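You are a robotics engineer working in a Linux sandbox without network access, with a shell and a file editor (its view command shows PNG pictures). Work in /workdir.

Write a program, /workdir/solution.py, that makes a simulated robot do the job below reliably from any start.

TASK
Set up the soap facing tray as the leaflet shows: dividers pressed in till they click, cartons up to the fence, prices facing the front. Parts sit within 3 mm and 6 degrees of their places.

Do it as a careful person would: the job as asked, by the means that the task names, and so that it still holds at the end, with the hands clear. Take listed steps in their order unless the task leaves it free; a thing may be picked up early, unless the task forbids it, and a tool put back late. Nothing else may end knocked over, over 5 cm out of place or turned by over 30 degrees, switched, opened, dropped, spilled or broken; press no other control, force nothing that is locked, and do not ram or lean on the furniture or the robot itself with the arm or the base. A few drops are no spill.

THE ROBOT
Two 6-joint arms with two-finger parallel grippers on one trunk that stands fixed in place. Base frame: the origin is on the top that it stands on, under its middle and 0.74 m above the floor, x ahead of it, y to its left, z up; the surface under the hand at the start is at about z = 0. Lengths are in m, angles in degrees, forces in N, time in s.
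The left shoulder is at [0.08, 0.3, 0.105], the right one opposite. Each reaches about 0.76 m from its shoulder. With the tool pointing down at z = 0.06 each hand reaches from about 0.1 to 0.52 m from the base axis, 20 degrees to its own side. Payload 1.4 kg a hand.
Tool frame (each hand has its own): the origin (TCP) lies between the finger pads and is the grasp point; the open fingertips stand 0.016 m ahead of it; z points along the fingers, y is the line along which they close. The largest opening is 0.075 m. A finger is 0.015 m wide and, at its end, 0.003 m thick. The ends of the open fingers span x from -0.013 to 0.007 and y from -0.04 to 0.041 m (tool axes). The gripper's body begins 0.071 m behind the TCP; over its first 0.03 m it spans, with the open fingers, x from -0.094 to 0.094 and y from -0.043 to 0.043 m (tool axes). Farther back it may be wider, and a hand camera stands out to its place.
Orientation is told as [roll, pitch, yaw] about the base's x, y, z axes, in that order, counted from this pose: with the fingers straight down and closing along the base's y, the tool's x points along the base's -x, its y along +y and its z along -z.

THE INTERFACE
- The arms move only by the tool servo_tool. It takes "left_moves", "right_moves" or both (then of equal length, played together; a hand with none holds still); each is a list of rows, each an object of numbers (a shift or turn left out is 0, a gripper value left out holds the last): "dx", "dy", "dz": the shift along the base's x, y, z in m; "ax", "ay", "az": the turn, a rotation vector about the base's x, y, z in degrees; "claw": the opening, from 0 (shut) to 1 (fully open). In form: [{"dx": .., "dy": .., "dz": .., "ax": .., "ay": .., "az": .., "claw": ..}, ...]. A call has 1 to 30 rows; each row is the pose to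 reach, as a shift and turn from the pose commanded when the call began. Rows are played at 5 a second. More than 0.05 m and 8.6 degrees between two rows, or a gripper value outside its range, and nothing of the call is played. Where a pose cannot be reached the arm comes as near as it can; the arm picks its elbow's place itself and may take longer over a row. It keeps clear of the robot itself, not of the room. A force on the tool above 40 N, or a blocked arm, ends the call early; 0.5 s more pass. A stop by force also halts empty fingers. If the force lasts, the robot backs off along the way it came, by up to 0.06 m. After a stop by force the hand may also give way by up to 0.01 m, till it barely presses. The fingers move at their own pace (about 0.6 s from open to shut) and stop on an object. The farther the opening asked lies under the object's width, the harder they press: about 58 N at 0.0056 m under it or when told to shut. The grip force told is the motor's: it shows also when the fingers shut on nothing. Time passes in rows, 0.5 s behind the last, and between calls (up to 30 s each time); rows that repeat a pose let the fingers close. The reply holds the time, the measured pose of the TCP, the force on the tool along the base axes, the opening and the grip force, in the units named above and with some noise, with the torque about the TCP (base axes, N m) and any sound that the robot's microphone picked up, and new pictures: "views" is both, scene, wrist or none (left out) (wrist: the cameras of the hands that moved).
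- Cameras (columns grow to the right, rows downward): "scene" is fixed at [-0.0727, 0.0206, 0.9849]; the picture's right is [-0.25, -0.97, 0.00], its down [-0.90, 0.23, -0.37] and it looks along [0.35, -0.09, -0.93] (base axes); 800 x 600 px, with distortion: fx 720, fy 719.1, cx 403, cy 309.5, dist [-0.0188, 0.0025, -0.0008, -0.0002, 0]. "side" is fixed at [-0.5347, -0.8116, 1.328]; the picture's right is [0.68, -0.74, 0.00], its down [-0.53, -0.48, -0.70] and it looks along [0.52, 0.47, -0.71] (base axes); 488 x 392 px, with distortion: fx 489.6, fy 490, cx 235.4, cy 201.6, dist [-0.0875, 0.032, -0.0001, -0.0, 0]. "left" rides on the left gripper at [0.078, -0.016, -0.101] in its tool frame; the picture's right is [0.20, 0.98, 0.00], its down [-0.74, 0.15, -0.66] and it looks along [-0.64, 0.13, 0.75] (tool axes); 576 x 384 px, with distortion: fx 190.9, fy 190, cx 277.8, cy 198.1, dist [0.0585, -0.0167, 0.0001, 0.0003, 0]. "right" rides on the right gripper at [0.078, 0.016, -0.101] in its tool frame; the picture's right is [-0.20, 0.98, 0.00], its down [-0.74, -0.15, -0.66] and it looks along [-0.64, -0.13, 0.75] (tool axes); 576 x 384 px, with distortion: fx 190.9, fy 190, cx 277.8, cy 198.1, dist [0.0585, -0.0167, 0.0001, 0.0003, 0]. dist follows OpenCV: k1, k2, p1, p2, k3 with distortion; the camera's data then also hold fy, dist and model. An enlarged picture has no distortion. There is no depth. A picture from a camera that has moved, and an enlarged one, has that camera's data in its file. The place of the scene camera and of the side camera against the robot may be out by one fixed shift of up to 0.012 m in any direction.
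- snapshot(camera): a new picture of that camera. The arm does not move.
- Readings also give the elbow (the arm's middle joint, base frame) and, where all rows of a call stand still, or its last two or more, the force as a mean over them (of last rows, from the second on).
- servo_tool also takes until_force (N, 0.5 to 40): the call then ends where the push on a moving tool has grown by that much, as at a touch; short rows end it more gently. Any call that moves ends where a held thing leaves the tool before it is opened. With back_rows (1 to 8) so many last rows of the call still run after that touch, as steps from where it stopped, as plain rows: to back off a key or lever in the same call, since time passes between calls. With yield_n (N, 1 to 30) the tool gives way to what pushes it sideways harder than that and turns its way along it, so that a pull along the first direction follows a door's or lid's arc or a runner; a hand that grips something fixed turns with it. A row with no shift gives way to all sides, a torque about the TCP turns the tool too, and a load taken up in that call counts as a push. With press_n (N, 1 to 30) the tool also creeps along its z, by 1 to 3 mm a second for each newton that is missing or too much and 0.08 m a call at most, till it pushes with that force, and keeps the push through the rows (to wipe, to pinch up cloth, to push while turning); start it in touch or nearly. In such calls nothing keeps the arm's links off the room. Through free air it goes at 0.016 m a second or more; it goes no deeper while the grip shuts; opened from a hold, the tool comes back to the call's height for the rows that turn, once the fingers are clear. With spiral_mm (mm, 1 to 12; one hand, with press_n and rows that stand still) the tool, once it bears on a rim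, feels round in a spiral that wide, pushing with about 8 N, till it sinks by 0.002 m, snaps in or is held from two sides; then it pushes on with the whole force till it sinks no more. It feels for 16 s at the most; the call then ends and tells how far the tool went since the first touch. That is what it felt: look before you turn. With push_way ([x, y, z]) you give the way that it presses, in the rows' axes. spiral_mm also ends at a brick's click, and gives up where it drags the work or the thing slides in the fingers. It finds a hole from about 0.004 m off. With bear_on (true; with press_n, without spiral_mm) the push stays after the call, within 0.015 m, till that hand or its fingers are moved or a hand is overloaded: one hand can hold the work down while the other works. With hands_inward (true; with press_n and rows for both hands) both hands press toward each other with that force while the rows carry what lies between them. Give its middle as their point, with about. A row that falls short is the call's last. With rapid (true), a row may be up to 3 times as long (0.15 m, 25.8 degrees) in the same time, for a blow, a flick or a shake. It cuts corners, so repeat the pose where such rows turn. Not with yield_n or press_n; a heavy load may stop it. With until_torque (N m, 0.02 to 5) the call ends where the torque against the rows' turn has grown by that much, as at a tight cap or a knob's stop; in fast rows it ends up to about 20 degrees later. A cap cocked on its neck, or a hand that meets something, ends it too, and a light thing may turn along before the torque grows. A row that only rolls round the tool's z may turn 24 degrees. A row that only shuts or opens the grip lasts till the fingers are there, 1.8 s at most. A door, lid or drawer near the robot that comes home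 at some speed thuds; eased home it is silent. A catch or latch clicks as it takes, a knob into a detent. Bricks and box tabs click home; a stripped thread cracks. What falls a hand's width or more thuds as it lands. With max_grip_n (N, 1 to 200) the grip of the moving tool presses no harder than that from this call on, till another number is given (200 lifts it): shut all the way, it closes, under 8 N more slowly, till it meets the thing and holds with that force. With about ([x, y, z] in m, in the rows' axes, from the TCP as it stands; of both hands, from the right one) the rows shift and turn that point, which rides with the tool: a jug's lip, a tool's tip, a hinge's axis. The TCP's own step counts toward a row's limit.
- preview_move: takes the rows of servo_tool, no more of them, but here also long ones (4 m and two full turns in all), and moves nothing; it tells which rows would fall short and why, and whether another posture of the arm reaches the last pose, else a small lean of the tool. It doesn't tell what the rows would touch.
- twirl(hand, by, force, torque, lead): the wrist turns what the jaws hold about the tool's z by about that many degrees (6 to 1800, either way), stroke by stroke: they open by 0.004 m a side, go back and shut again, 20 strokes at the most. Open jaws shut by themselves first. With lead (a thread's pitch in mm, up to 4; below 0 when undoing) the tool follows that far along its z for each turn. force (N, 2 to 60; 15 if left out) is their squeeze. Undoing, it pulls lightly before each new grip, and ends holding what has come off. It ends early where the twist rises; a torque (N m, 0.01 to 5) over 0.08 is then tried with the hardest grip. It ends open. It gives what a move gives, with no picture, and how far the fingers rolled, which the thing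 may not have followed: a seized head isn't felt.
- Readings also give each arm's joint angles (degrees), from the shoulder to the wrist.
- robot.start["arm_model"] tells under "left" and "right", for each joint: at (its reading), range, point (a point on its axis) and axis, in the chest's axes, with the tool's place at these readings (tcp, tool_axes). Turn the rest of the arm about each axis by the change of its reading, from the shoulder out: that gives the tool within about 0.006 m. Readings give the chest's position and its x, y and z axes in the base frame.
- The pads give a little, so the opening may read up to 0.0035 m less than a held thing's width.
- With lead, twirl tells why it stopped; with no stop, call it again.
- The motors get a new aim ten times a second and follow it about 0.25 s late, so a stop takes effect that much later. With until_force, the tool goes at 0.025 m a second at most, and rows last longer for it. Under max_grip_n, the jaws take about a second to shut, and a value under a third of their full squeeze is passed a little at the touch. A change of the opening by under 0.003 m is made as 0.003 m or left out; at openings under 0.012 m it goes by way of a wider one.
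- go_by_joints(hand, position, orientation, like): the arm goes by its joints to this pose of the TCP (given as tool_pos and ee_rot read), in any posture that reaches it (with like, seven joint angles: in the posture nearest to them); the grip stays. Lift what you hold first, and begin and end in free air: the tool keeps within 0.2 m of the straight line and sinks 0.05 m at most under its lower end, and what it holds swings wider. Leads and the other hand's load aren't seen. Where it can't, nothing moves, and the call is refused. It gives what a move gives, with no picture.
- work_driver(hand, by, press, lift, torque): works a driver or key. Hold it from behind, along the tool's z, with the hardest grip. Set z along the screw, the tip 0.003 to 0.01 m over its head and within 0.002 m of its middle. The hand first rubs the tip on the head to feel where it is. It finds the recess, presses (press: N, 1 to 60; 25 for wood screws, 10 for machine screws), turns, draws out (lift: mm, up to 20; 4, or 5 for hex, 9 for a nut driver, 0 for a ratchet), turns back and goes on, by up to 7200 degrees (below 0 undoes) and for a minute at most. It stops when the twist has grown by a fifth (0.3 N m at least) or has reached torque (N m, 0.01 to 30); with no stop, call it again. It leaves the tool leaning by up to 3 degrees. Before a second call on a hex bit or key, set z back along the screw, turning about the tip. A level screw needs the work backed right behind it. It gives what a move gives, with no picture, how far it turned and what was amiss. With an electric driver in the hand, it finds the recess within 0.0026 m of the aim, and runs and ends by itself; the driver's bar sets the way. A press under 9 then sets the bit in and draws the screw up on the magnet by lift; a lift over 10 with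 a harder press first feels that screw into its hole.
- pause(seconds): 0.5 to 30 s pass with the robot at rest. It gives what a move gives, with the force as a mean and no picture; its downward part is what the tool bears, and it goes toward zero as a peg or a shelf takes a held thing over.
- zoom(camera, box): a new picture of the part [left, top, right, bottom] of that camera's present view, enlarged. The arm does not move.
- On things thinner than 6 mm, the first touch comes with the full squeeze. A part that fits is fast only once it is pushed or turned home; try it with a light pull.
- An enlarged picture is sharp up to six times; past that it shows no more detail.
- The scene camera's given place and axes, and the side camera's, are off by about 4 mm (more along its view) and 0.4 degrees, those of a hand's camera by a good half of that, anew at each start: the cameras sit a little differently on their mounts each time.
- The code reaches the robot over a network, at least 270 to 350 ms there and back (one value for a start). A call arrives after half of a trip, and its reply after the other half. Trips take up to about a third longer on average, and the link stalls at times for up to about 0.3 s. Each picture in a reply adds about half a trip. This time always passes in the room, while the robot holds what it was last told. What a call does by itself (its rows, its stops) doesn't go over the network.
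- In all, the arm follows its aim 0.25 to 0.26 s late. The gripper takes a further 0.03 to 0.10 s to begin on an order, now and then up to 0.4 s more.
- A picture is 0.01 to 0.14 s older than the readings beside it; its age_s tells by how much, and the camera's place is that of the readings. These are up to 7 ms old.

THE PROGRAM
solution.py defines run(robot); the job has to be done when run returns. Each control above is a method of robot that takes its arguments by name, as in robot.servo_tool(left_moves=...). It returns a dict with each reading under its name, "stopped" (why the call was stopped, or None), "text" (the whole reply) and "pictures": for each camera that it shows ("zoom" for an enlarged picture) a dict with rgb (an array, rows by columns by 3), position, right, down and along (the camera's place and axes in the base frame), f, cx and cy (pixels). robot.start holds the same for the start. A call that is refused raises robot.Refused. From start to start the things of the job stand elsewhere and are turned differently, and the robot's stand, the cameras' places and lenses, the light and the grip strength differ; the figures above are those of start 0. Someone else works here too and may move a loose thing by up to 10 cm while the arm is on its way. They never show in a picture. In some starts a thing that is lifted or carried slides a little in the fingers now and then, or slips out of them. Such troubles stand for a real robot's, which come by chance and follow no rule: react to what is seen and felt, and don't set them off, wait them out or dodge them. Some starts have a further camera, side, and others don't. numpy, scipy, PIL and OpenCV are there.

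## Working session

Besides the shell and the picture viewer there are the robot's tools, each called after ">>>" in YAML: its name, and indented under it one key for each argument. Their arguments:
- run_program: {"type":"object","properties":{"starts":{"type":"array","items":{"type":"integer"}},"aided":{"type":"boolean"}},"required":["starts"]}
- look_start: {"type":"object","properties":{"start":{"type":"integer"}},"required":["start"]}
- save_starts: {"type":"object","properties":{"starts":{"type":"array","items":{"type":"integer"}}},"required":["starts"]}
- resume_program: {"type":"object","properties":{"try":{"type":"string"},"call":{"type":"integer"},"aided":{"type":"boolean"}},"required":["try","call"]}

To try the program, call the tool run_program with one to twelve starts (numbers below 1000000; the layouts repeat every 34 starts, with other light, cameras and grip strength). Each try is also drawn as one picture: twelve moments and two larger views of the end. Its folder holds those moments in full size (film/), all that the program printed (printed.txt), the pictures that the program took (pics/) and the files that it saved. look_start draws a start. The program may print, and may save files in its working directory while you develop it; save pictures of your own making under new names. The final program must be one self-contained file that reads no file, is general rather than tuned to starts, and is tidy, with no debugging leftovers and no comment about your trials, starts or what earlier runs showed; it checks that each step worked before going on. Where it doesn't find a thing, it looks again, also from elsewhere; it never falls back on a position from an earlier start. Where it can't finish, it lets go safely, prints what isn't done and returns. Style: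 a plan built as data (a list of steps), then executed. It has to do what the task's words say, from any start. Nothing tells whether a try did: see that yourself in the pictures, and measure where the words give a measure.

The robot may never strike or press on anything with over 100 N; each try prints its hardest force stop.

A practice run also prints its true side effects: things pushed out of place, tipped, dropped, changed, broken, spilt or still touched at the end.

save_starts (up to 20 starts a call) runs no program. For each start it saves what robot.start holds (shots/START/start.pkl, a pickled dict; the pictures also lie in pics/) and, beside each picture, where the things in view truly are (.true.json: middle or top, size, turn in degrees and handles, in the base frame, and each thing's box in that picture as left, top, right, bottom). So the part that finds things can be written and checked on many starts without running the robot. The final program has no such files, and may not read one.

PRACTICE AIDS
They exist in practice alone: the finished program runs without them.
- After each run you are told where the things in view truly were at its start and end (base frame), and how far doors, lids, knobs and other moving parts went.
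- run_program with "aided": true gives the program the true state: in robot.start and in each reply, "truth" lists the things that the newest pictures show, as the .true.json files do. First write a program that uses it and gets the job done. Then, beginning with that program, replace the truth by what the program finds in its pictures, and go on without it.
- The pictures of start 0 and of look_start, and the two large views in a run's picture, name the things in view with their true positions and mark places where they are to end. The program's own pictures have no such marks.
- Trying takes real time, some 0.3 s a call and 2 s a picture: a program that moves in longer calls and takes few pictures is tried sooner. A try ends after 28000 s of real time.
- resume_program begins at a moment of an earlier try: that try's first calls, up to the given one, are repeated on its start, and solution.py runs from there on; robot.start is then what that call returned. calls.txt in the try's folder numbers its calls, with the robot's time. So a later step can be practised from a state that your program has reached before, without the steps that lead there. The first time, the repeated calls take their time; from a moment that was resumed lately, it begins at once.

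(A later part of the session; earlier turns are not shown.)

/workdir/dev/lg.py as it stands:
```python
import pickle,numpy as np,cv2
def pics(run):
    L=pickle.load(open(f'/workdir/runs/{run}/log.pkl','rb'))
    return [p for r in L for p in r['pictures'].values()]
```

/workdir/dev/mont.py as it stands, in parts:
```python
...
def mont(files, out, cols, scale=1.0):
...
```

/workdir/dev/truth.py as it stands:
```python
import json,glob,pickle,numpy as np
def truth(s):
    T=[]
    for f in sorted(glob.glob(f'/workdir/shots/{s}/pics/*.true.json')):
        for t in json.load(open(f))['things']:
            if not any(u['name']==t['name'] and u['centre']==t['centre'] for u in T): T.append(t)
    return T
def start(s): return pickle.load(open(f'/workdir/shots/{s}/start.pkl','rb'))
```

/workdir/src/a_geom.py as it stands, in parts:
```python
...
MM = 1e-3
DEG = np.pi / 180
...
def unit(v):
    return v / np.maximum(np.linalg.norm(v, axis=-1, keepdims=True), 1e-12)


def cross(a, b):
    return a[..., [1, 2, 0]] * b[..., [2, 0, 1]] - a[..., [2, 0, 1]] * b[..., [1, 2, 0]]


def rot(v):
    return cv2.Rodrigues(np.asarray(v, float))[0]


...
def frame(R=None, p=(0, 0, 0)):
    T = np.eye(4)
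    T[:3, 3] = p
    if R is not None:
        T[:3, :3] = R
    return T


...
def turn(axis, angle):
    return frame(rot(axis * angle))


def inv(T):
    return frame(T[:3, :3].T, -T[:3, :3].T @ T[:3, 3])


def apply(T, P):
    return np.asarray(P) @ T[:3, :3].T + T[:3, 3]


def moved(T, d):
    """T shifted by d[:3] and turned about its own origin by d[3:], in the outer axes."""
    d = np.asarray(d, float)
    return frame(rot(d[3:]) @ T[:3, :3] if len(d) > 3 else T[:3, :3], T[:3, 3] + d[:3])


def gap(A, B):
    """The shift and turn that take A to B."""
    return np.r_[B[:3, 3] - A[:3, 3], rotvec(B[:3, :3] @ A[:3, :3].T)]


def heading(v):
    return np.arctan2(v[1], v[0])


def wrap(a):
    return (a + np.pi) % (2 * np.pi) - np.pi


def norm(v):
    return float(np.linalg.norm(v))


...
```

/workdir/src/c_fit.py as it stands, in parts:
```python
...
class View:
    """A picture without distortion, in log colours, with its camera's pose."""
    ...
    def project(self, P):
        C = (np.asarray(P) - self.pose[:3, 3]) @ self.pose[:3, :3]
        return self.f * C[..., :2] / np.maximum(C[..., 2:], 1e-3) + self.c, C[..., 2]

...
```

View /workdir/v/a.png

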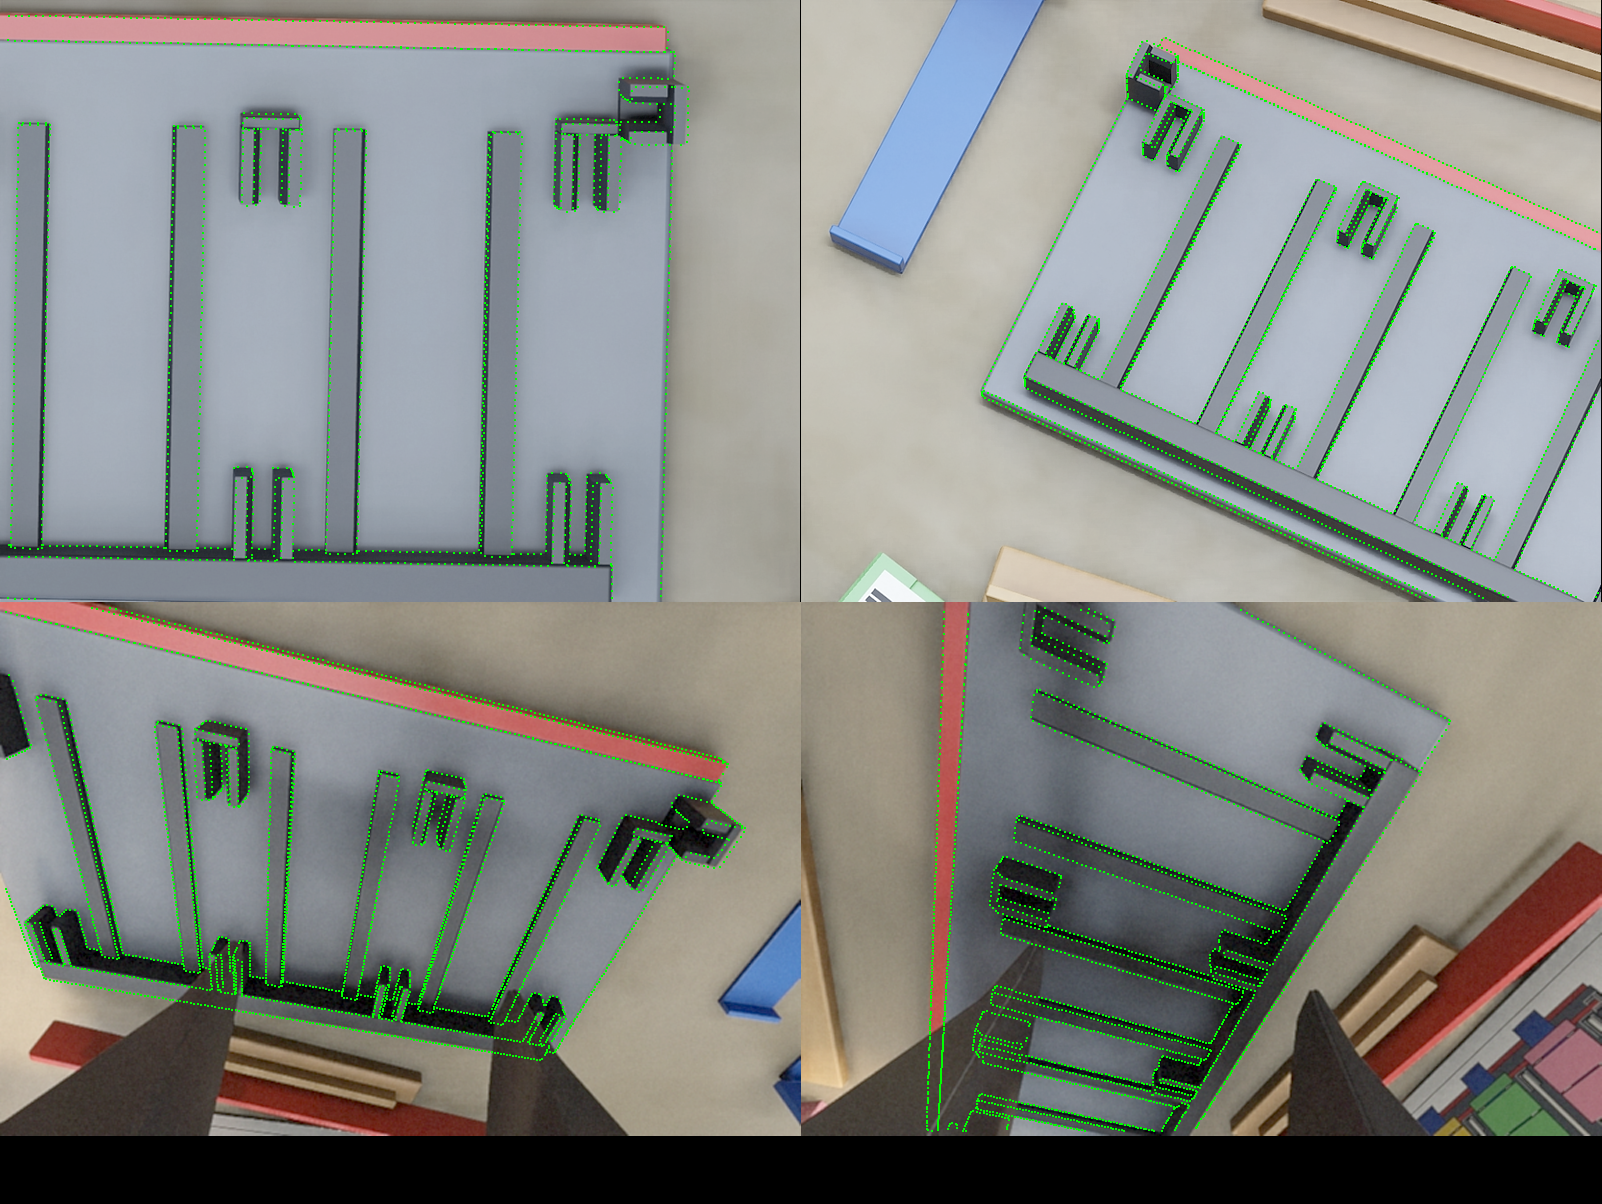

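```bash
cd /workdir; cat > src/d_kin.py <<'E'

# ---------------------------------------------------------------- arm geometry

TOOL_DOWN = np.diag([-1.0, 1.0, -1.0])


def signed_angle(a, b, axis):
    return np.arctan2(cross(a, b) @ axis, a @ b - (a @ axis) * (b @ axis))


class Chain:
    """An arm's joints: a turntable, three parallel pitch joints, and a wrist of two crossing joints."""

    def __init__(self, start, side):
        model = start["arm_model"][side]
        chest = frame(np.array(start["chest axes"], float).T, start["chest position"])
        self.used = [k for k, (lo, hi) in enumerate(model["range"]) if hi > lo]
        self.at = np.array(model["at"])[self.used] * DEG
        self.lo, self.hi = np.array(model["range"])[self.used].T * DEG
        self.points = apply(chest, np.array(model["point"])[self.used])
        self.axes = unit(np.array(model["axis"])[self.used] @ chest[:3, :3].T)
        u, _, vt = np.linalg.svd(np.array(model["tool_axes"], float).T)
        self.tool = chest @ frame(u @ vt, model["tcp"])
        self.ahead = unit(cross(self.axes[1], Z))
        self.hand_length = (self.tool[:3, 3] - self.points[4]) @ self.tool[:3, 2]
        wrist = self.tool[:3, 3] - self.hand_length * self.tool[:3, 2]
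        self.flat = [complex((p - self.points[0]) @ self.ahead, p[2]) for p in (*self.points[1:4], wrist)]

    def forward(self, q):
        """The tool's pose, and a point and the axis of each joint."""
        T, points, axes = np.eye(4), np.zeros((6, 3)), np.zeros((6, 3))
        for k, (p, a) in enumerate(zip(self.points, self.axes)):
            points[k], axes[k] = apply(T, p), T[:3, :3] @ a
            R = rot(a * (q[k] - self.at[k]))
            T = T @ frame(R, p - R @ p)
        return T @ self.tool, points, axes

    def jacobian(self, q):
        T, points, axes = self.forward(q)
        return np.c_[cross(axes, T[:3, 3] - points), axes].T

    def solve(self, T):
        """The joint angles for a tool pose (elbow up), and how far the nearest is from its end."""
        wrist = T[:3, 3] - self.hand_length * T[:3, 2] - self.points[0] * (1, 1, 0)
        swing = wrap(heading(wrist) - heading(self.ahead))
        R = rot(-swing * Z) @ T[:3, :3]
        side, z0 = self.axes[1], self.tool[:3, 2]
        pitch = signed_angle(z0, R[:, 2], side)
        shoulder, elbow, knuckle, centre = self.flat
        reach = complex(np.hypot(*wrist[:2]), wrist[2]) + (knuckle - centre) * np.exp(-1j * pitch) - shoulder
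        a, b, d = abs(elbow - shoulder), abs(knuckle - elbow), abs(reach)
        if not abs(a - b) + 0.01 < d < a + b - 0.002:
            return self.at, -1.0 - max(0.0, d - a - b)
        upper = a * reach / d * np.exp(1j * np.arccos((a * a + d * d - b * b) / (2 * a * d)))
        first, second = -np.angle(upper / (elbow - shoulder)), -np.angle((reach - upper) / (knuckle - elbow))
        R = rot(-pitch * side) @ R
        lean = signed_angle(z0, R[:, 2], self.axes[4])
        roll = signed_angle(self.tool[:3, 0], rot(-lean * self.axes[4]) @ R[:, 0], self.axes[5])
        q = self.at + (swing * self.axes[0, 2], first, second - first, pitch - second, lean, roll)
        middle = (self.lo + self.hi) / 2
        q = middle + wrap(q - middle)
        return q, float(np.minimum(q - self.lo, self.hi - q).min())
E
cat > dev/exp.py <<'E'
import pickle,time
class Bot:
    def __init__(s,robot):
        s.r=robot; s.last=robot.start; s.log=[]; s.aim={h:s.pose(h) for h in('left','right')}; s.ch={h:Chain(robot.start,h) for h in s.aim}
        s.note(robot.start,'start')
    def pose(s,h): return frame(Rotation.from_euler('xyz',s.last[h+'_ee_rot'],degrees=True).as_matrix()@TOOL_DOWN,s.last[h+'_tool_pos'])
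    def note(s,r,tag=None):
        if 'left_tool_pos' in r: s.last=r
        s.log.append({k:v for k,v in r.items() if k!='pictures'}|{'tag':tag,'aim':dict(s.aim),'pose':{h:s.pose(h) for h in s.aim},'last':{k:v for k,v in s.last.items() if k not in('pictures','truth','text','arm_model')},'pictures':{c:dict(p) for c,p in r.get('pictures',{}).items()}})
        return r
    def jump(s,h,T):
        q,m=s.ch[h].solve(T)
        if m<0.01: print('unreachable',m); return None
        o=Rotation.from_matrix(T[:3,:3]@TOOL_DOWN).as_euler('xyz',degrees=True)
        s.aim[h]=T
        r=s.note(s.r.go_by_joints(hand=h,position=list(map(float,T[:3,3])),orientation=list(map(float,o)),like=list(map(float,np.insert(q/DEG,2,0)))),'jump')
        s.show(h,r); return r
    def show(s,h,r): print(h,'err',np.round(gap(s.aim[h],s.pose(h))*[1e3,1e3,1e3,57.3,57.3,57.3],1),'F',r[h+'_contact_force'],r['stopped'],r['time_s'])
    def rows(s,h,Ts,claw=None,tag='rows',**kw):
        rows=[]
        for T in Ts:
            d=gap(s.aim[h],T); row=dict(zip(['dx','dy','dz','ax','ay','az'],map(float,np.r_[d[:3],d[3:]/DEG])))
            if claw is not None: row['claw']=claw
            rows.append(row)
        s.aim[h]=Ts[-1]
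        r=s.note(s.r.servo_tool(**{h+'_moves':rows},**kw),tag); s.show(h,r); return r
    def line(s,h,T,step=0.02,hold=1,**kw):
        d=gap(s.aim[h],T); n=int(max(1,np.ceil(norm(d[:3])/step),np.ceil(norm(d[3:])/(7*DEG))))
        return s.rows(h,[moved(s.aim[h],d*min(1,(i+1)/n)) for i in range(n+hold)],**kw)
    def snap(s,c): return s.note(s.r.snapshot(camera=c),'snap '+c)
    def zoom(s,c,box): return s.note(s.r.zoom(camera=c,box=[int(b) for b in box]),'zoom '+c)
    def save(s): pickle.dump(s.log,open('log.pkl','wb'))
def tool(p,yaw=0,pitch=0,roll=0): return frame(rot(Z*yaw*DEG)@rot(Y*pitch*DEG)@rot(X*roll*DEG)@TOOL_DOWN,p)
def things_of(r):
    T=r['truth']; return T['things'] if isinstance(T,dict) else T
E
python3 - <<'E'
import sys; sys.path.insert(0,'dev')
from truth import *
exec(open('src/a_geom.py').read()); exec(open('src/d_kin.py').read()); exec(open('dev/exp.py').read())
import pickle,time
L=pickle.load(open('runs/004_start0/log.pkl','rb'))
for h in ('left','right'):
  c=Chain(start(0),h); rng=np.random.default_rng(0); e=[]
  for i in range(200):
    q=rng.uniform([-1,0,.3,-1,.6,-2],[1,1.2,2.2,1.4,2.5,2]); T=c.forward(q)[0]; q2,m=c.solve(T); e.append(np.abs(q2-q).max()/DEG)
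  print(np.percentile(e,[50,90,99]))
c=Chain(start(0),'left')
for r in L[::7]:
    if 'left_tool_pos' in r: print(np.round((c.forward(np.array(r['left_joint angles'])[c.used]*DEG)[0][:3,3]-r['left_tool_pos'])*1e3,1))
t=time.time(); [c.solve(T) for i in range(100)]; print((time.time()-t)/100, c.hand_length, np.round(c.flat,4))
print('max z tool-down / pitch -10 / -20 by radius')
for r in np.arange(.1,.66,.05):
    print(round(r,2),[ (lambda zs:(round(min(zs),3),round(max(zs),3)) if zs else None)([z for z in np.arange(0,.4,.005) if c.solve(tool([.06+r,.3,z],0,p))[1]>3*DEG]) for p in (20,0,-10,-20,-30,-45,-70)])
E
```

```text
[  8.99954345  77.12053433 120.42610229]
[  8.99822752  77.04053433 121.85610229]
[-0.1 -0.1  0.2]
[0.5 0.  0.2]
[0.2 0.  0.1]
[-0.2 -0.5 -0.3]
3.1406879425048826e-05 0.16635397812836658 [0.02  +0.1051j 0.1325+0.344j  0.3846+0.3524j 0.338 +0.28j  ]
max z tool-down / pitch -10 / -20 by radius
0.1 [(np.float64(0.0), np.float64(0.105)), (np.float64(0.0), np.float64(0.135)), (np.float64(0.0), np.float64(0.15)), (np.float64(0.0), np.float64(0.175)), (np.float64(0.0), np.float64(0.205)), None, None]
0.15 [(np.float64(0.0), np.float64(0.105)), (np.float64(0.0), np.float64(0.155)), (np.float64(0.0), np.float64(0.18)), (np.float64(0.0), np.float64(0.21)), (np.float64(0.0), np.float64(0.25)), (np.float64(0.005), np.float64(0.315)), None]
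0.2 [(np.float64(0.0), np.float64(0.1)), (np.float64(0.0), np.float64(0.165)), (np.float64(0.0), np.float64(0.195)), (np.float64(0.0), np.float64(0.235)), (np.float64(0.0), np.float64(0.275)), (np.float64(0.0), np.float64(0.345)), (np.float64(0.105), np.float64(0.395))]
0.25 [(np.float64(0.0), np.float64(0.085)), (np.float64(0.0), np.float64(0.165)), (np.float64(0.0), np.float64(0.205)), (np.float64(0.0), np.float64(0.245)), (np.float64(0.0), np.float64(0.29)), (np.float64(0.0), np.float64(0.365)), (np.float64(0.08), np.float64(0.395))]
0.3 [(np.float64(0.0), np.float64(0.055)), (np.float64(0.0), np.float64(0.155)), (np.float64(0.0), np.float64(0.2)), (np.float64(0.0), np.float64(0.245)), (np.float64(0.0), np.float64(0.295)), (np.float64(0.0), np.float64(0.37)), (np.float64(0.055), np.float64(0.395))]
0.35 [(np.float64(0.0), np.float64(0.01)), (np.float64(0.0), np.float64(0.135)), (np.float64(0.0), np.float64(0.185)), (np.float64(0.0), np.float64(0.24)), (np.float64(0.0), np.float64(0.29)), (np.float64(0.0), np.float64(0.365)), (np.float64(0.0), np.float64(0.395))]
0.4 [None, (np.float64(0.0), np.float64(0.1)), (np.float64(0.0), np.float64(0.16)), (np.float64(0.0), np.float64(0.22)), (np.float64(0.0), np.float64(0.275)), (np.float64(0.0), np.float64(0.35)), (np.float64(0.0), np.float64(0.395))]
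0.45 [None, (np.float64(0.0), np.float64(0.04)), (np.float64(0.0), np.float64(0.12)), (np.float64(0.0), np.float64(0.185)), (np.float64(0.0), np.float64(0.245)), (np.float64(0.0), np.float64(0.325)), (np.float64(0.0), np.float64(0.395))]
0.5 [None, None, (np.float64(0.0), np.float64(0.04)), (np.float64(0.0), np.float64(0.13)), (np.float64(0.0), np.float64(0.2)), (np.float64(0.0), np.float64(0.285)), (np.float64(0.0), np.float64(0.395))]
0.55 [None, None, None, (np.float64(0.0), np.float64(0.02)), (np.float64(0.0), np.float64(0.125)), (np.float64(0.0), np.float64(0.235)), (np.float64(0.0), np.float64(0.38))]
0.6 [None, None, None, None, (np.float64(0.0), np.float64(0.0)), (np.float64(0.0), np.float64(0.165)), (np.float64(0.0), np.float64(0.335))]
0.65 [None, None, None, None, None, (np.float64(0.0), np.float64(0.055)), (np.float64(0.0), np.float64(0.275))]
```

```bash
cd /workdir; python3 - <<'E'
import re
s=open('src/d_kin.py').read()
s=s.replace('''        self.hand_length = (self.tool[:3, 3] - self.points[4]) @ self.tool[:3, 2]
        wrist = self.tool[:3, 3] - self.hand_length * self.tool[:3, 2]
''','''        wrist = self.points[5] + self.axes[5] * ((self.points[4] - self.points[5]) @ self.axes[5])
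        self.wrist = apply(inv(self.tool), wrist)
''').replace('''wrist = T[:3, 3] - self.hand_length * T[:3, 2] - self.points[0] * (1, 1, 0)''','''wrist = apply(T, self.wrist) - self.points[0] * (1, 1, 0)''')
open('src/d_kin.py','w').write(s)
import sys; sys.path.insert(0,'dev')
from truth import *
exec(open('src/a_geom.py').read()); exec(open('src/d_kin.py').read()); exec(open('dev/exp.py').read())
import pickle,time
for h in ('left','right'):
  c=Chain(start(0),h); rng=np.random.default_rng(0); e=[]
  for i in range(200):
    q=rng.uniform([-1,0,.3,-1,.6,-2],[1,1.2,2.2,1.4,2.5,2]); T=c.forward(q)[0]; q2,m=c.solve(T); e.append(np.abs(q2-q).max()/DEG)
  print(np.percentile(e,[50,90,99]))
c=Chain(start(0),'left')
t=time.time(); [c.solve(T) for i in range(100)]; print((time.time()-t)/100, c.wrist, np.round(c.flat,4))
for yaw in (0,90):
  print('yaw',yaw,'max z by radius; outward lean -20,0,10,20,30,45,70')
  for r in np.arange(.1,.66,.05):
    print(round(r,2),[ (lambda zs:int(max(zs)*1000) if zs else None)([z for z in np.arange(0,.4,.005) if c.solve(frame(rot(Y*p*DEG)@tool([0,0,0],yaw)[:3,:3],[.06+r,.3,z]))[1]>3*DEG]) for p in (20,0,-10,-20,-30,-45,-70)])
E
```

```text
[8.56694018e-03 3.56006427e-02 1.19631728e+02]
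[6.09254571e-03 1.98948174e-02 1.21061728e+02]
8.826732635498048e-05 [-4.40037926e-02  2.40534681e-05 -1.66354463e-01] [0.02  +0.1051j 0.1325+0.344j  0.3846+0.3524j 0.382 +0.2785j]
yaw 0 max z by radius; outward lean -20,0,10,20,30,45,70
0.1 [105, 135, 150, 175, 205, 270, None]
0.15 [105, 155, 180, 210, 250, 315, 395]
0.2 [100, 165, 195, 235, 275, 345, 395]
0.25 [85, 165, 205, 245, 290, 365, 395]
0.3 [55, 155, 200, 245, 295, 370, 395]
0.35 [10, 135, 185, 240, 290, 365, 395]
0.4 [None, 100, 160, 220, 275, 350, 395]
0.45 [None, 40, 120, 185, 245, 325, 395]
0.5 [None, None, 40, 130, 200, 285, 395]
0.55 [None, None, None, 20, 125, 235, 380]
0.6 [None, None, None, None, 0, 165, 335]
0.65 [None, None, None, None, None, 55, 275]
yaw 90 max z by radius; outward lean -20,0,10,20,30,45,70
0.1 [80, 110, 125, 135, 115, 45, 70]
0.15 [90, 140, 165, 195, 230, 255, 100]
0.2 [90, 155, 190, 230, 275, 350, 395]
0.25 [85, 165, 205, 250, 300, 380, 395]
0.3 [65, 165, 210, 260, 310, 395, 395]
0.35 [35, 150, 205, 260, 315, 395, 395]
0.4 [None, 130, 190, 250, 305, 390, 395]
0.45 [None, 90, 165, 230, 290, 375, 395]
0.5 [None, 25, 120, 190, 260, 340, 395]
0.55 [None, None, 20, 125, 200, 295, 395]
0.6 [None, None, None, 0, 120, 240, 390]
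0.65 [None, None, None, None, None, 160, 335]
```

```bash
cd /workdir; cat src/a_geom.py src/c_fit.py src/d_kin.py dev/exp.py > solution.py; cat >> solution.py <<'E'
def run(robot):
    b=Bot(robot); h='left'; T=things_of(robot.start)
    cam={k:inv(b.pose(k))@View(robot.start['pictures'][k]).pose for k in b.aim}
    def look(h,P,w):
        v=View(robot.start['pictures'][h]); v.pose=b.pose(h)@cam[h]@turn(Y,0); u=v.project(np.array(P))[0]+(-5,-4)
        u=np.clip(u,(w,w/1.5),(576-w,384-w/1.5))
        b.zoom(h,[u[0]-w,u[1]-w/1.5,u[0]+w,u[1]+w/1.5])
    b.jump('right',tool([0.2,-0.55,0.16],-55,-15))
    b.line(h,tool([0.39,0.27,0.17],0,-15))
    b.jump(h,tool([0.37,0.07,0.09],0,0)); b.line(h,tool([0.37,0.06,0.06],0,0)); look(h,[0.335,0.095,0.02],50); look(h,[0.335,0.015,0.02],50)
    b.line(h,tool([0.40,0.04,0.09],-45,0)); b.line(h,tool([0.40,0.04,0.06],-45,0));look(h,[0.335,0.095,0.02],50)
    b.line(h,tool([0.36,0.05,0.09],-90,0)); b.line(h,tool([0.35,0.03,0.06],-90,0));look(h,[0.335,0.095,0.02],50)
    # leaflet
    b.line(h,tool([0.40,0.05,0.17],-20,-20))
    b.line(h,tool([0.49,-0.02,0.15],0,-25)); look(h,[0.585,-0.01,0.035],60); b.snap(h)
    b.line(h,tool([0.525,-0.02,0.15],0,-35)); look(h,[0.585,-0.01,0.035],70); b.snap(h)
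    b.line(h,tool([0.40,0.05,0.17],-20,-20))
    # ticket from the side, rail
    b.jump(h,tool([0.2,0.06,0.12],-90,0)); b.line(h,tool([0.2,0.075,0.075],-90,-15)); look(h,[0.212,0.04,0.005],50); b.snap(h)
    b.line(h,tool([0.21,0.08,0.09],-90,-45)); b.line(h,tool([0.21,0.08,0.055],-90,-50)); look(h,[0.212,0.04,0.005],50); b.snap(h)
    b.line(h,tool([0.21,0.08,0.15],-60,-15))
    # friction
    T0=tool([0.375,0.02,0.075],0,-15)
    b.jump(h,moved(T0,[0,0,0.06])); b.line(h,T0)
    def step(d,tag):
        b.rows(h,[moved(T0,np.array(d)*MM)]*2,tag=tag); b.zoom(h,[120,10,420,210])
    for ax in range(3):
        for k in (0,2,4,6,8,6,4,2,0,-2,-4,-6,-8,-4,0):
            step(np.eye(3)[ax]*k,'step')
    b.save()
E
```

```text
(no output)
```

>>> run_program:
  starts: [0]
  aided: true

```text
start 0: the program ran to its end; ended at 119 s after 121 calls; force stops 0; side effects: none; picture: runs/006_start0/film.png
truly, at the start (base frame, m): facing tray base middle [0.383, -0.022, 0.016], turned -91.0 degrees; pull sled middle [0.429, 0.36, 0.027], turned -77.0 degrees; pull sled middle [0.397, 0.243, 0.027], turned -88.0 degrees; pull sled middle [0.356, 0.18, 0.027], turned 91.0 degrees; front fence middle [0.5, -0.031, 0.023], turned -99.0 degrees; pink price ticket middle [0.212, 0.026, 0.005], turned -92.0 degrees; pink soap carton middle [0.244, -0.172, 0.036], turned -153.0 degrees; pink soap carton middle [0.528, -0.235, 0.036], turned -23.0 degrees; green price ticket middle [0.184, -0.068, 0.005], turned 47.0 degrees; green soap carton middle [0.398, -0.339, 0.036], turned -81.0 degrees; green soap carton middle [0.347, -0.214, 0.036], turned 16.0 degrees; yellow price ticket middle [0.173, 0.12, 0.005], turned 104.0 degrees; yellow soap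 carton middle [0.245, -0.304, 0.036], turned 74.0 degrees; yellow soap carton middle [0.443, -0.232, 0.036], turned -61.0 degrees; lane divider middle [0.223, 0.325, 0.033], turned -96.0 degrees; lane divider middle [0.219, 0.286, 0.033], turned -96.0 degrees
truly, at the end (base frame, m): facing tray base middle [0.383, -0.022, 0.016], turned -91.0 degrees; pull sled middle [0.429, 0.36, 0.027], turned -77.0 degrees; pull sled middle [0.397, 0.243, 0.027], turned -88.0 degrees; pull sled middle [0.356, 0.18, 0.027], turned 91.0 degrees; front fence middle [0.5, -0.031, 0.023], turned -99.0 degrees; pink price ticket middle [0.212, 0.026, 0.005], turned -92.0 degrees; pink soap carton middle [0.244, -0.172, 0.036], turned -153.0 degrees; pink soap carton middle [0.528, -0.235, 0.036], turned -23.0 degrees; green price ticket middle [0.184, -0.068, 0.005], turned 47.0 degrees; green soap carton middle [0.398, -0.339, 0.036], turned -81.0 degrees; green soap carton middle [0.347, -0.214, 0.036], turned 16.0 degrees; yellow price ticket middle [0.173, 0.12, 0.005], turned 104.0 degrees; yellow soap carton middle [0.245, -0.304, 0.036], turned 74.0 degrees; yellow soap carton middle [0.443, -0.232, 0.036], turned -61.0 degrees; lane divider middle [0.223, 0.325, 0.033], turned -96.0 degrees; lane divider middle [0.219, 0.286, 0.033], turned -96.0 degrees
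 0.7] None 57.8
left err [ 1.3  0.3 -4.   0.5  0.9 -0.3] F [4.9, -3.4, 0.1] None 59.5
left err [ 1.   0.3 -4.9  0.5  1.  -0.3] F [4.6, -2.7, 0.5] None 61.3
left err [ 0.5 -0.2 -4.5  0.5  1.  -0.3] F [5.2, -3.9, 0.8] None 63.0
left err [-3.   0.2 -4.5  0.5  1.1 -0.2] F [-0.8, 0.7, -1.1] None 64.8
left err [-4.1 -0.1 -2.7  0.2  0.7 -0. ] F [-2.5, 1.6, -1.9] None 66.4
left err [-4.  -0.2 -2.6  0.2  0.7 -0. ] F [-2.8, 3.2, -1.5] None 68.1
left err [-3.6 -1.7 -2.3  0.2  0.7 -0. ] F [-2.3, 1.4, -0.8] None 69.8
left err [-2.1 -2.1 -2.2  0.2  0.7  0.1] F [1.9, -2.6, 0.8] None 71.5
left err [-1.6 -2.1 -3.8  0.4  0.8  0. ] F [3.1, -4.3, 1.4] None 73.2
left err [-0.6 -2.4 -4.7  0.5  0.8  0. ] F [6.2, -5.2, 1.6] None 74.9
left err [-1.  -0.9 -4.8  0.5  0.8  0. ] F [2.0, -1.1, -0.3] None 76.7
left err [-1.2  0.9 -4.5  0.5  0.8 -0.1] F [-1.6, 0.2, -0.5] None 78.4
left err [-1.6  2.  -4.5  0.5  0.8 -0.2] F [-0.1, 1.9, -1.9] None 80.2
left err [ 0.3  2.1 -1.6  0.   0.3 -0.2] F [-2.8, 3.0, -1.8] None 81.8
left err [ 0.8  2.3  1.5 -0.2  0.1 -0.3] F [-3.3, 4.2, -1.6] None 83.6
left err [-0.4  2.1  1.7 -0.3  0.  -0.3] F [-4.3, 5.1, -1.4] None 85.4
left err [ 0.   1.3  2.7 -0.4  0.  -0.2] F [-4.5, 4.5, -2.1] None 87.1
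left err [ 0.   1.5  2.7 -0.4  0.  -0.3] F [-3.8, 4.7, -0.6] None 88.8
left err [ 0.7 -1.7  2.6 -0.4  0.  -0.2] F [1.3, -1.8, 1.0] None 90.5
left err [-1.6 -2.  -2.7  0.2  0.7 -0. ] F [2.9, -4.1, 1.0] None 92.3
left err [-1.6 -1.9 -2.7  0.2  0.7 -0. ] F [2.6, -3.0, 1.6] None 94.1
left err [-1.6 -1.8 -4.7  0.2  0.7 -0. ] F [0.7, -2.4, 0.3] None 95.8
left err [-1.8 -1.6 -6.4  0.2  0.7 -0. ] F [0.7, -1.2, -0.8] None 97.6
left err [-2.8 -0.5 -8.4  0.5  1.   0. ] F [-0.1, 0.7, -1.6] None 99.2
left err [-2.7 -0.6 -8.3  0.5  1.   0. ] F [-0.3, 0.2, -1.7] None 100.9
left err [-2.6 -0.6 -6.2  0.5  0.9  0. ] F [-1.1, -0.4, -2.4] None 102.6
left err [-2.6 -0.6 -4.1  0.4  0.9  0. ] F [1.7, -0.8, -0.7] None 104.3
left err [-1.6 -1.2 -2.9  0.3  0.7 -0. ] F [-0.2, -0.8, -0.3] None 106.0
left err [-1.4 -1.2 -1.8  0.2  0.6  0.1] F [3.0, -3.4, 1.0] None 107.7
left err [-1.3 -1.3 -1.5  0.2  0.6  0.1] F [3.6, -4.5, 2.0] None 109.6
left err [-1.5 -1.2 -1.1  0.2  0.6  0.1] F [3.1, -3.5, 1.1] None 111.2
left err [-1.5 -1.1 -0.7  0.1  0.6  0. ] F [4.0, -4.1, 2.6] None 112.9
left err [-1.4 -1.2 -0.9  0.1  0.6  0. ] F [2.9, -3.3, 0.9] None 114.6
left err [-1.7 -0.7 -4.8  0.2  0.6  0.1] F [-0.4, -1.1, -1.6] None 116.3
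left err [-1.7 -0.8 -5.   0.3  0.7  0.1] F [-2.2, 0.9, -2.4] None 118.0
```

```bash
cd /workdir; head -20 runs/006_start0/printed.txt | cut -c1-200; python3 - <<'E'
import sys; sys.path.insert(0,'dev')
from lg import *; from mont import mont
P=pics('006_start0')[4:]
G=lambda p,g:(255*(p['rgb'][...,::-1]/255.)**g).astype(np.uint8)
mont([G(P[i],g) for i,g in ((0,.55),(1,.55),(2,.55),(3,.55),(8,1),(10,1))],'v/a.png',2,1.39)
mont([G(P[i],.6) for i in (4,6)],'v/b.png',1,2.2)
E
```

```text
right err [ 0.9 -0.6 -1.1  0.2  0.5 -0.1] F [2.0, -1.7, 0.3] None 1.6
left err [ 0.6  1.7 -1.3 -0.3  0.6 -0.1] F [8.3, 1.0, 4.3] None 3.5
left err [-1.8 -0.4 -0.7 -0.  -0.3 -0.6] F [-4.8, 1.5, -2.2] None 4.8
left err [ 2.8  1.1  6.3 -0.3 -0.7 -0.1] F [0.6, -0.3, 1.2] None 6.2
left err [-2.3  4.5 -0.7 -0.3 -0.6  2.6] F [-6.5, 4.9, -3.0] None 9.4
left err [-1.   3.2 -1.6 -0.2 -0.4  2.6] F [3.7, -2.7, 1.3] None 10.8
left err [-0.9  3.1 -5.5  0.3  0.3  2.7] F [1.4, 0.8, -0.4] None 13.8
left err [ 0.3  2.5  5.8 -0.9 -0.7  2.1] F [0.0, 0.7, 2.6] None 15.2
left err [ -3.2  -1.7 -12.3  -0.4   1.2   0.9] F [-0.1, -0.5, -2.9] None 18.9
left err [-32.4  26.4  -3.    0.    2.8  -4.7] F [-2.1, 1.7, -1.0] None 20.7
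left err [-30.5  20.1   2.8  -0.6   1.3  -4.3] F [-9.3, 8.7, -5.8] None 23.1
left err [-26.8  19.5  -0.5  -0.4   1.2  -3.7] F [2.9, -2.9, 0.6] None 26.9
left err [ 3.7 -3.6 -1.4 -0.1 -0.3  0.3] F [2.2, -4.4, 1.2] None 28.2
left err [ 1.2 -0.4  0.2  0.6  0.   0.4] F [0.5, -2.8, 1.8] None 29.8
left err [0.9 0.1 0.8 0.4 0.  0.2] F [1.3, -3.2, 1.6] None 32.8
left err [ 1.4 -0.5  6.5  0.4 -0.2  0.5] F [0.0, -1.6, 7.7] None 34.3
left err [-1.4  0.7 -0.6 -0.4 -0.  -0.2] F [-0.8, 3.6, -1.9] None 37.7
left err [-2.7  0.3  2.3 -0.2  0.2 -0.3] F [-5.2, 4.5, -4.0] None 39.2
left err [-2.2 -1.1 -1.4  0.1  0.6 -0.3] F [2.9, -3.5, 2.0] None 41.1
left err [-2.2 -1.  -1.4  0.1  0.6 -0.3] F [3.8, -3.4, 1.7] None 42.3
```

View /workdir/v/a.png

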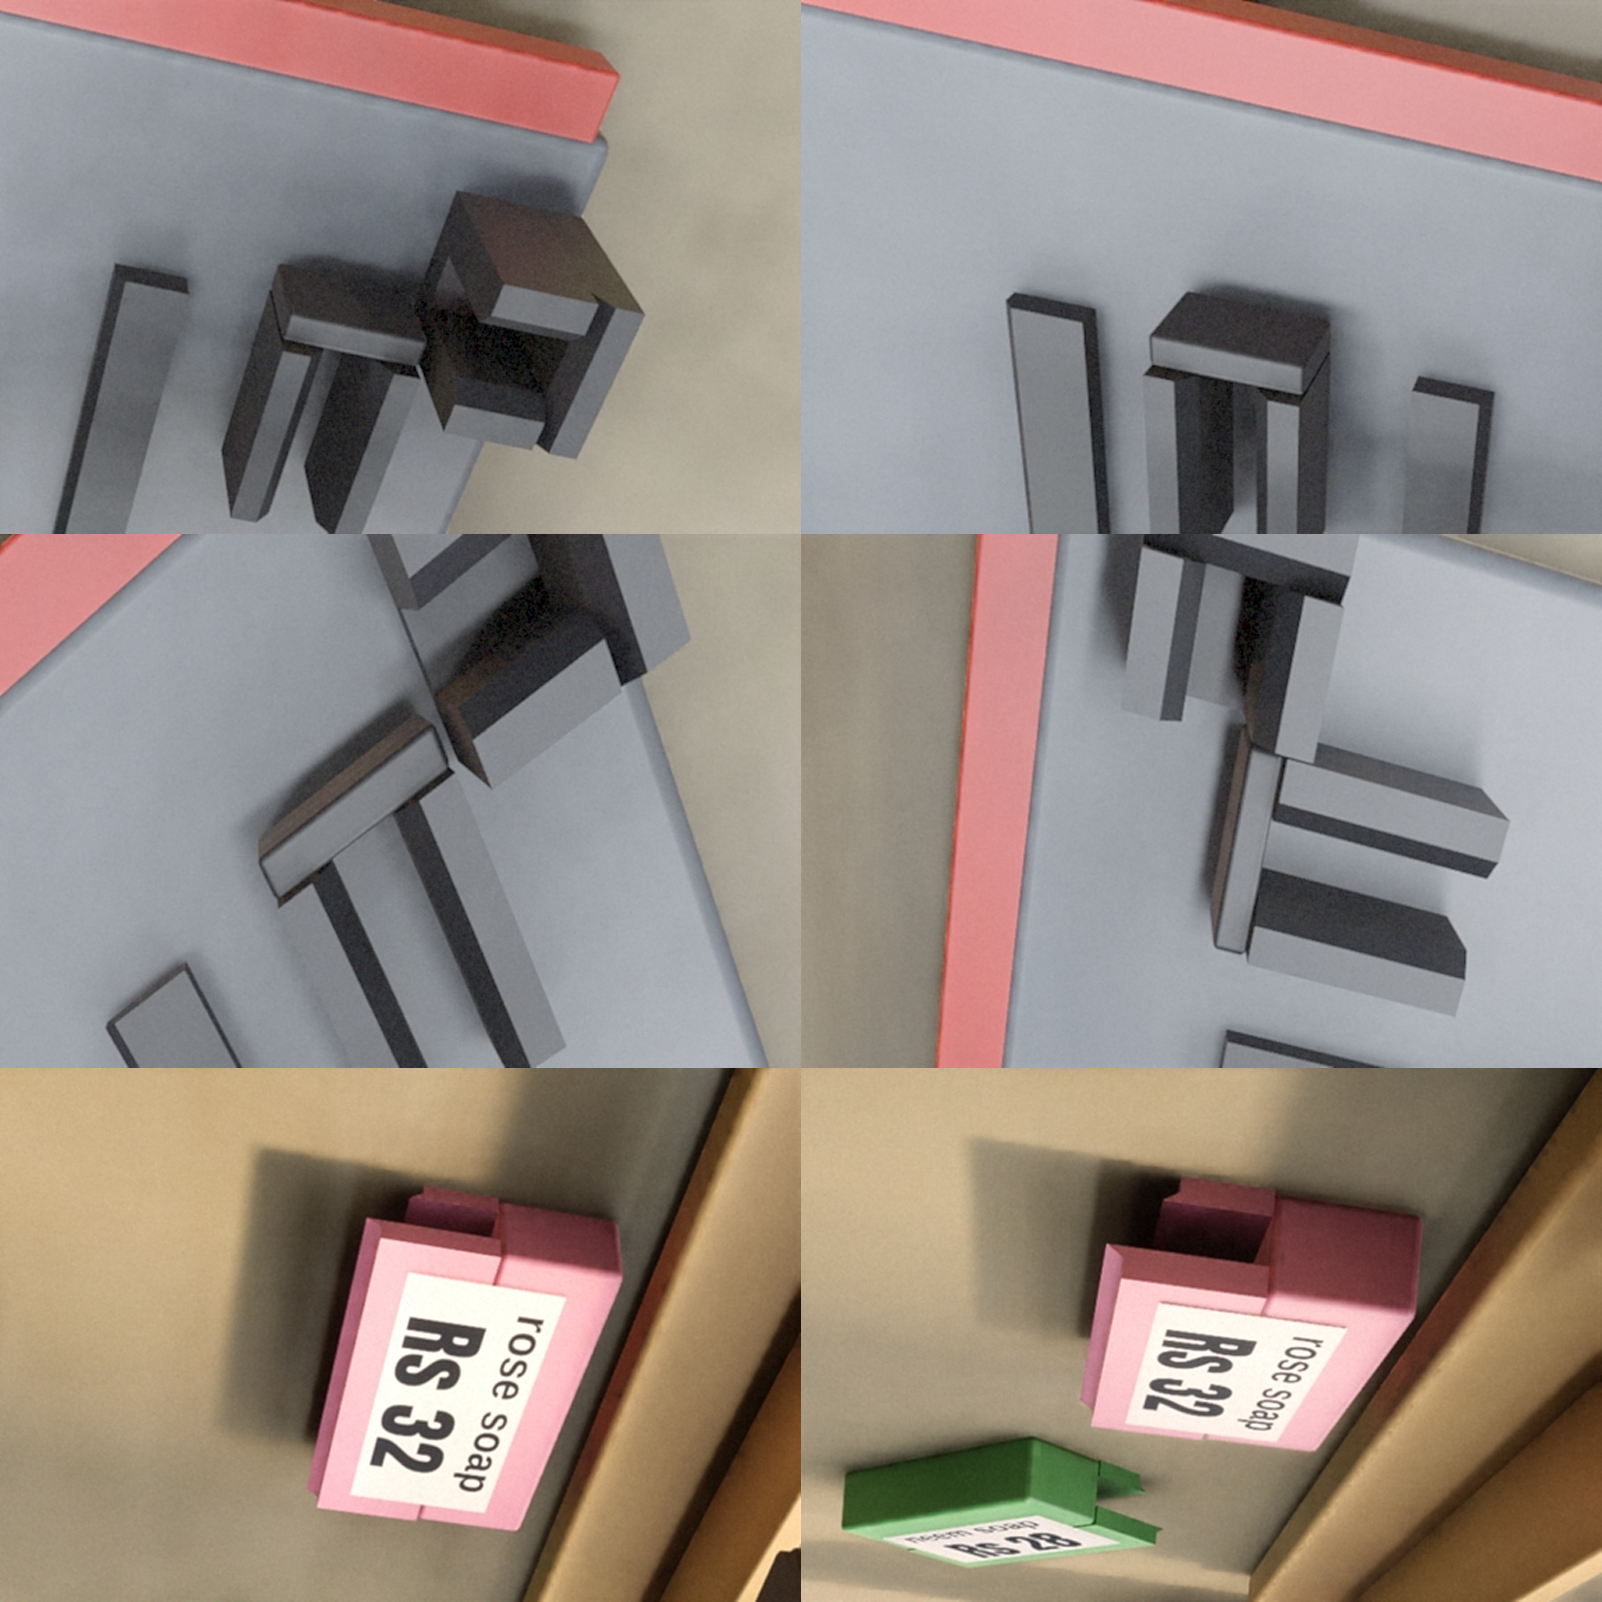

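View /workdir/v/b.png

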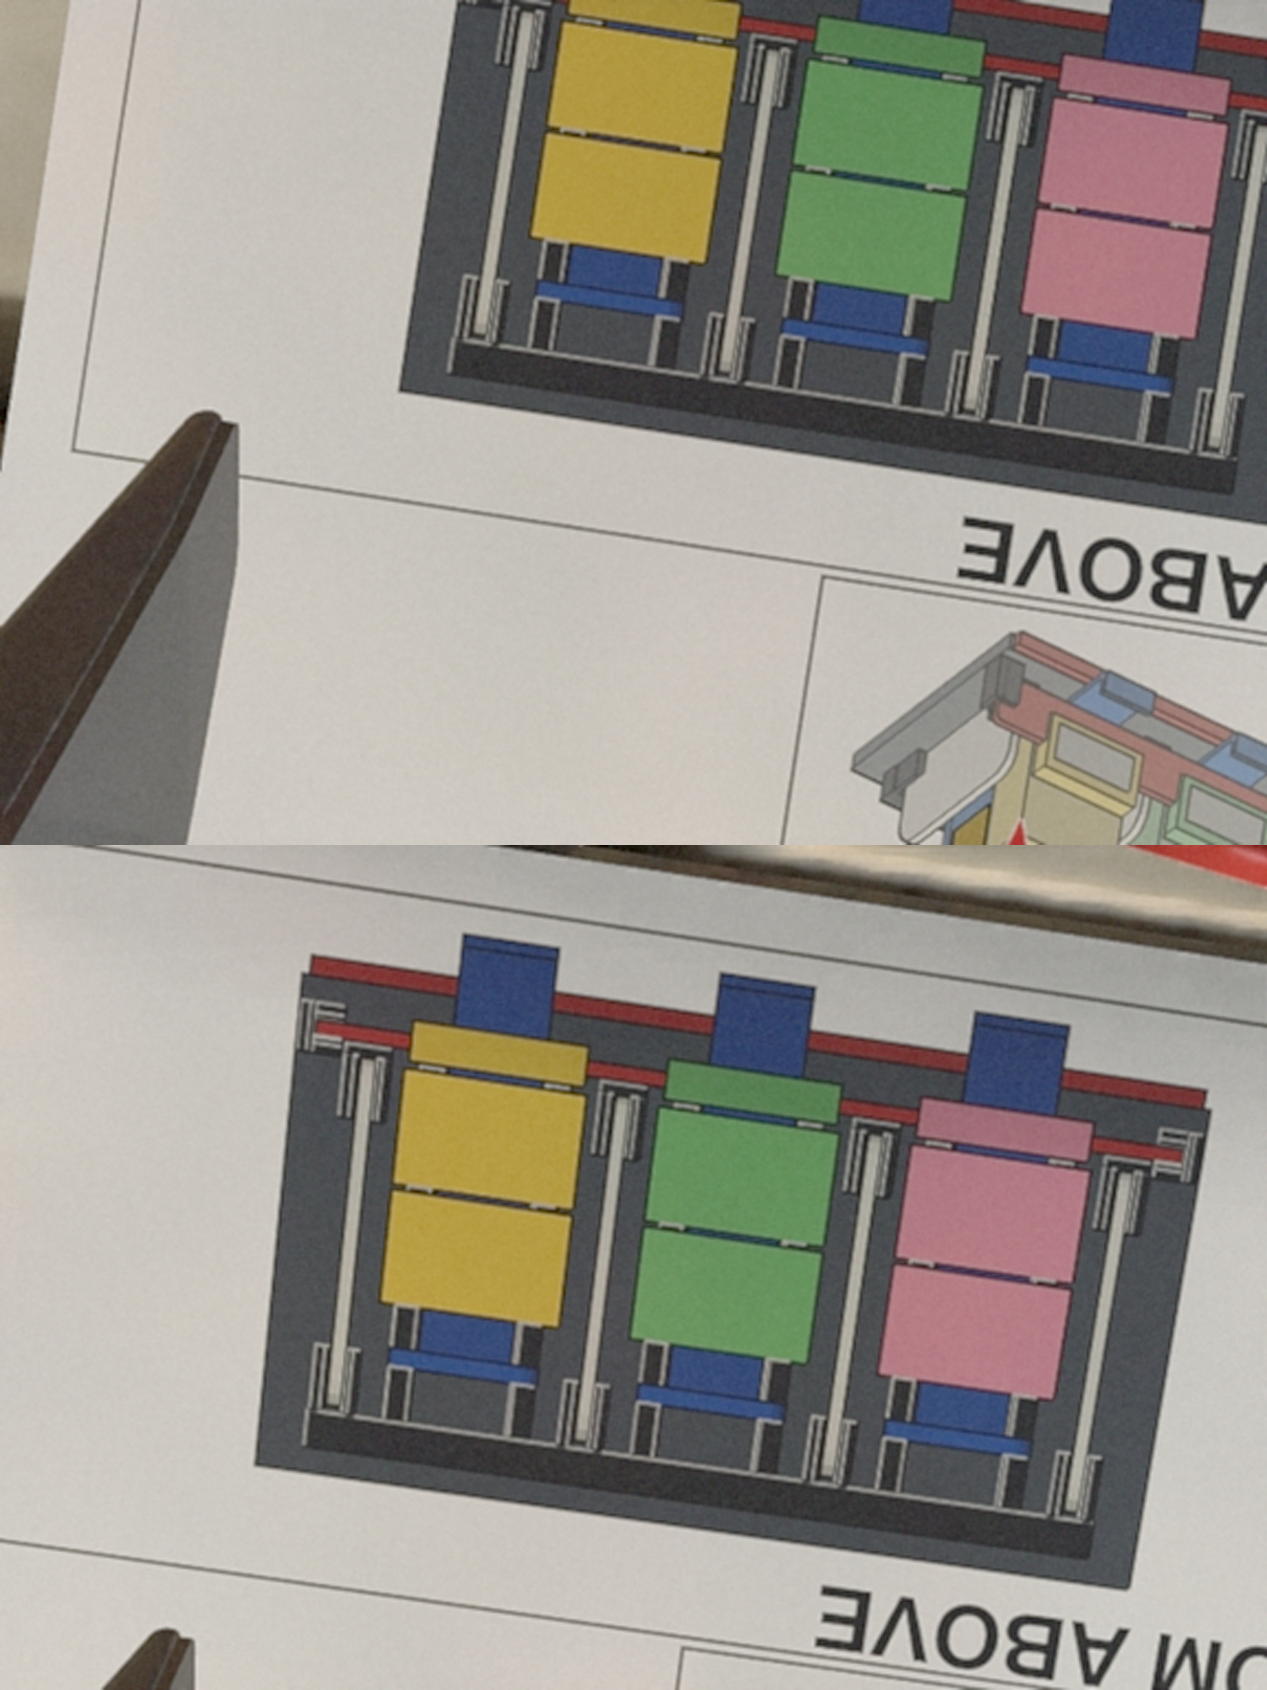

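```bash
cd /workdir; python3 - <<'E'
import sys; sys.path.insert(0,'dev')
from lg import *
P=pics('006_start0')[4:]
im=P[6]['rgb'][...,::-1]
f=lambda x,y:((x+.5)/2.2-.5,(y-845+.5)/2.2-.5)
src=np.float32([f(303,973),f(1210.5,1109),f(1130,1588),f(255.5,1465)])
dst=np.float32([(125,-61.4),(-125,-61.4),(-125,67.5),(125,67.5)])
s=6; to=lambda x,y:(800+x*s,450-y*s)
H=cv2.getPerspectiveTransform(src,np.float32([to(*d) for d in dst]))
o=cv2.warpPerspective(im,H,(1600,960),flags=cv2.INTER_CUBIC); o=(255*(o/255.)**.7).astype(np.uint8)
for y in range(-80,71,10):
    cv2.line(o,(0,to(0,y)[1]),(40,to(0,y)[1]),(0,0,255)); cv2.putText(o,str(y),(2,to(0,y)[1]-3),0,.45,(0,0,255))
cv2.imwrite('v/a.png',o)
g=cv2.cvtColor(o,cv2.COLOR_BGR2GRAY).astype(float)
from scipy.signal import find_peaks
for x in (-70,0,70,35):
    c=g[:,to(x,0)[0]-6:to(x,0)[0]+6].mean(1); print('x',x,np.round((450-find_peaks(-c,prominence=8)[0])/s,1))
for y in (-49,-25,5,34,-72):
    c=g[to(0,y)[1]-3:to(0,y)[1]+3].mean(0); print('y',y,np.round((find_peaks(-c,prominence=12)[0]-800)/s,1))
E
```

```text
x -70 [ 67.2  60.3  36.3  31.2  20.3 -10.5 -41.7 -43.  -53.8 -74.  -76.5 -84.5]
x 0 [ 67.   60.5  49.5  36.3  31.   20.  -11.  -41.7 -43.2 -54.  -74.  -76.5]
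x 70 [ 66.8  52.2  49.3  36.   31.   20.  -11.2 -33.8 -41.8 -43.2 -54.2 -74.
 -76.7]
x 35 [ 67.   52.2  49.2 -43.2 -46.7 -50.3 -61.2 -65.7]
y -49 [-131.8 -130.8 -129.8 -129.3 -128.3 -124.  -121.3 -118.5  -94.   -45.3
  -23.7   24.3   45.8   94.7  119.8  123.5]
y -25 [-124.2 -107.3 -102.3  -95.2  -44.2  -37.2  -32.2  -25.    25.8   32.8
   38.    45.    47.7   95.7  102.7  107.8  124.8]
y 5 [-124.3 -107.2 -102.   -95.2  -44.3  -37.2  -32.   -25.    25.7   33.
   37.8   45.    95.8  102.5  107.7  124.8]
y 34 [-124.2 -111.3 -107.8 -106.3 -102.2  -99.5  -90.5  -48.7  -41.   -36.7
  -32.   -29.3  -20.    21.5   29.    32.3   37.8   40.5   49.5   91.3
   99.8  102.   107.8  110.5  124.5]
y -72 [-57.3 -12.   12.5  57.8  82.8]
```

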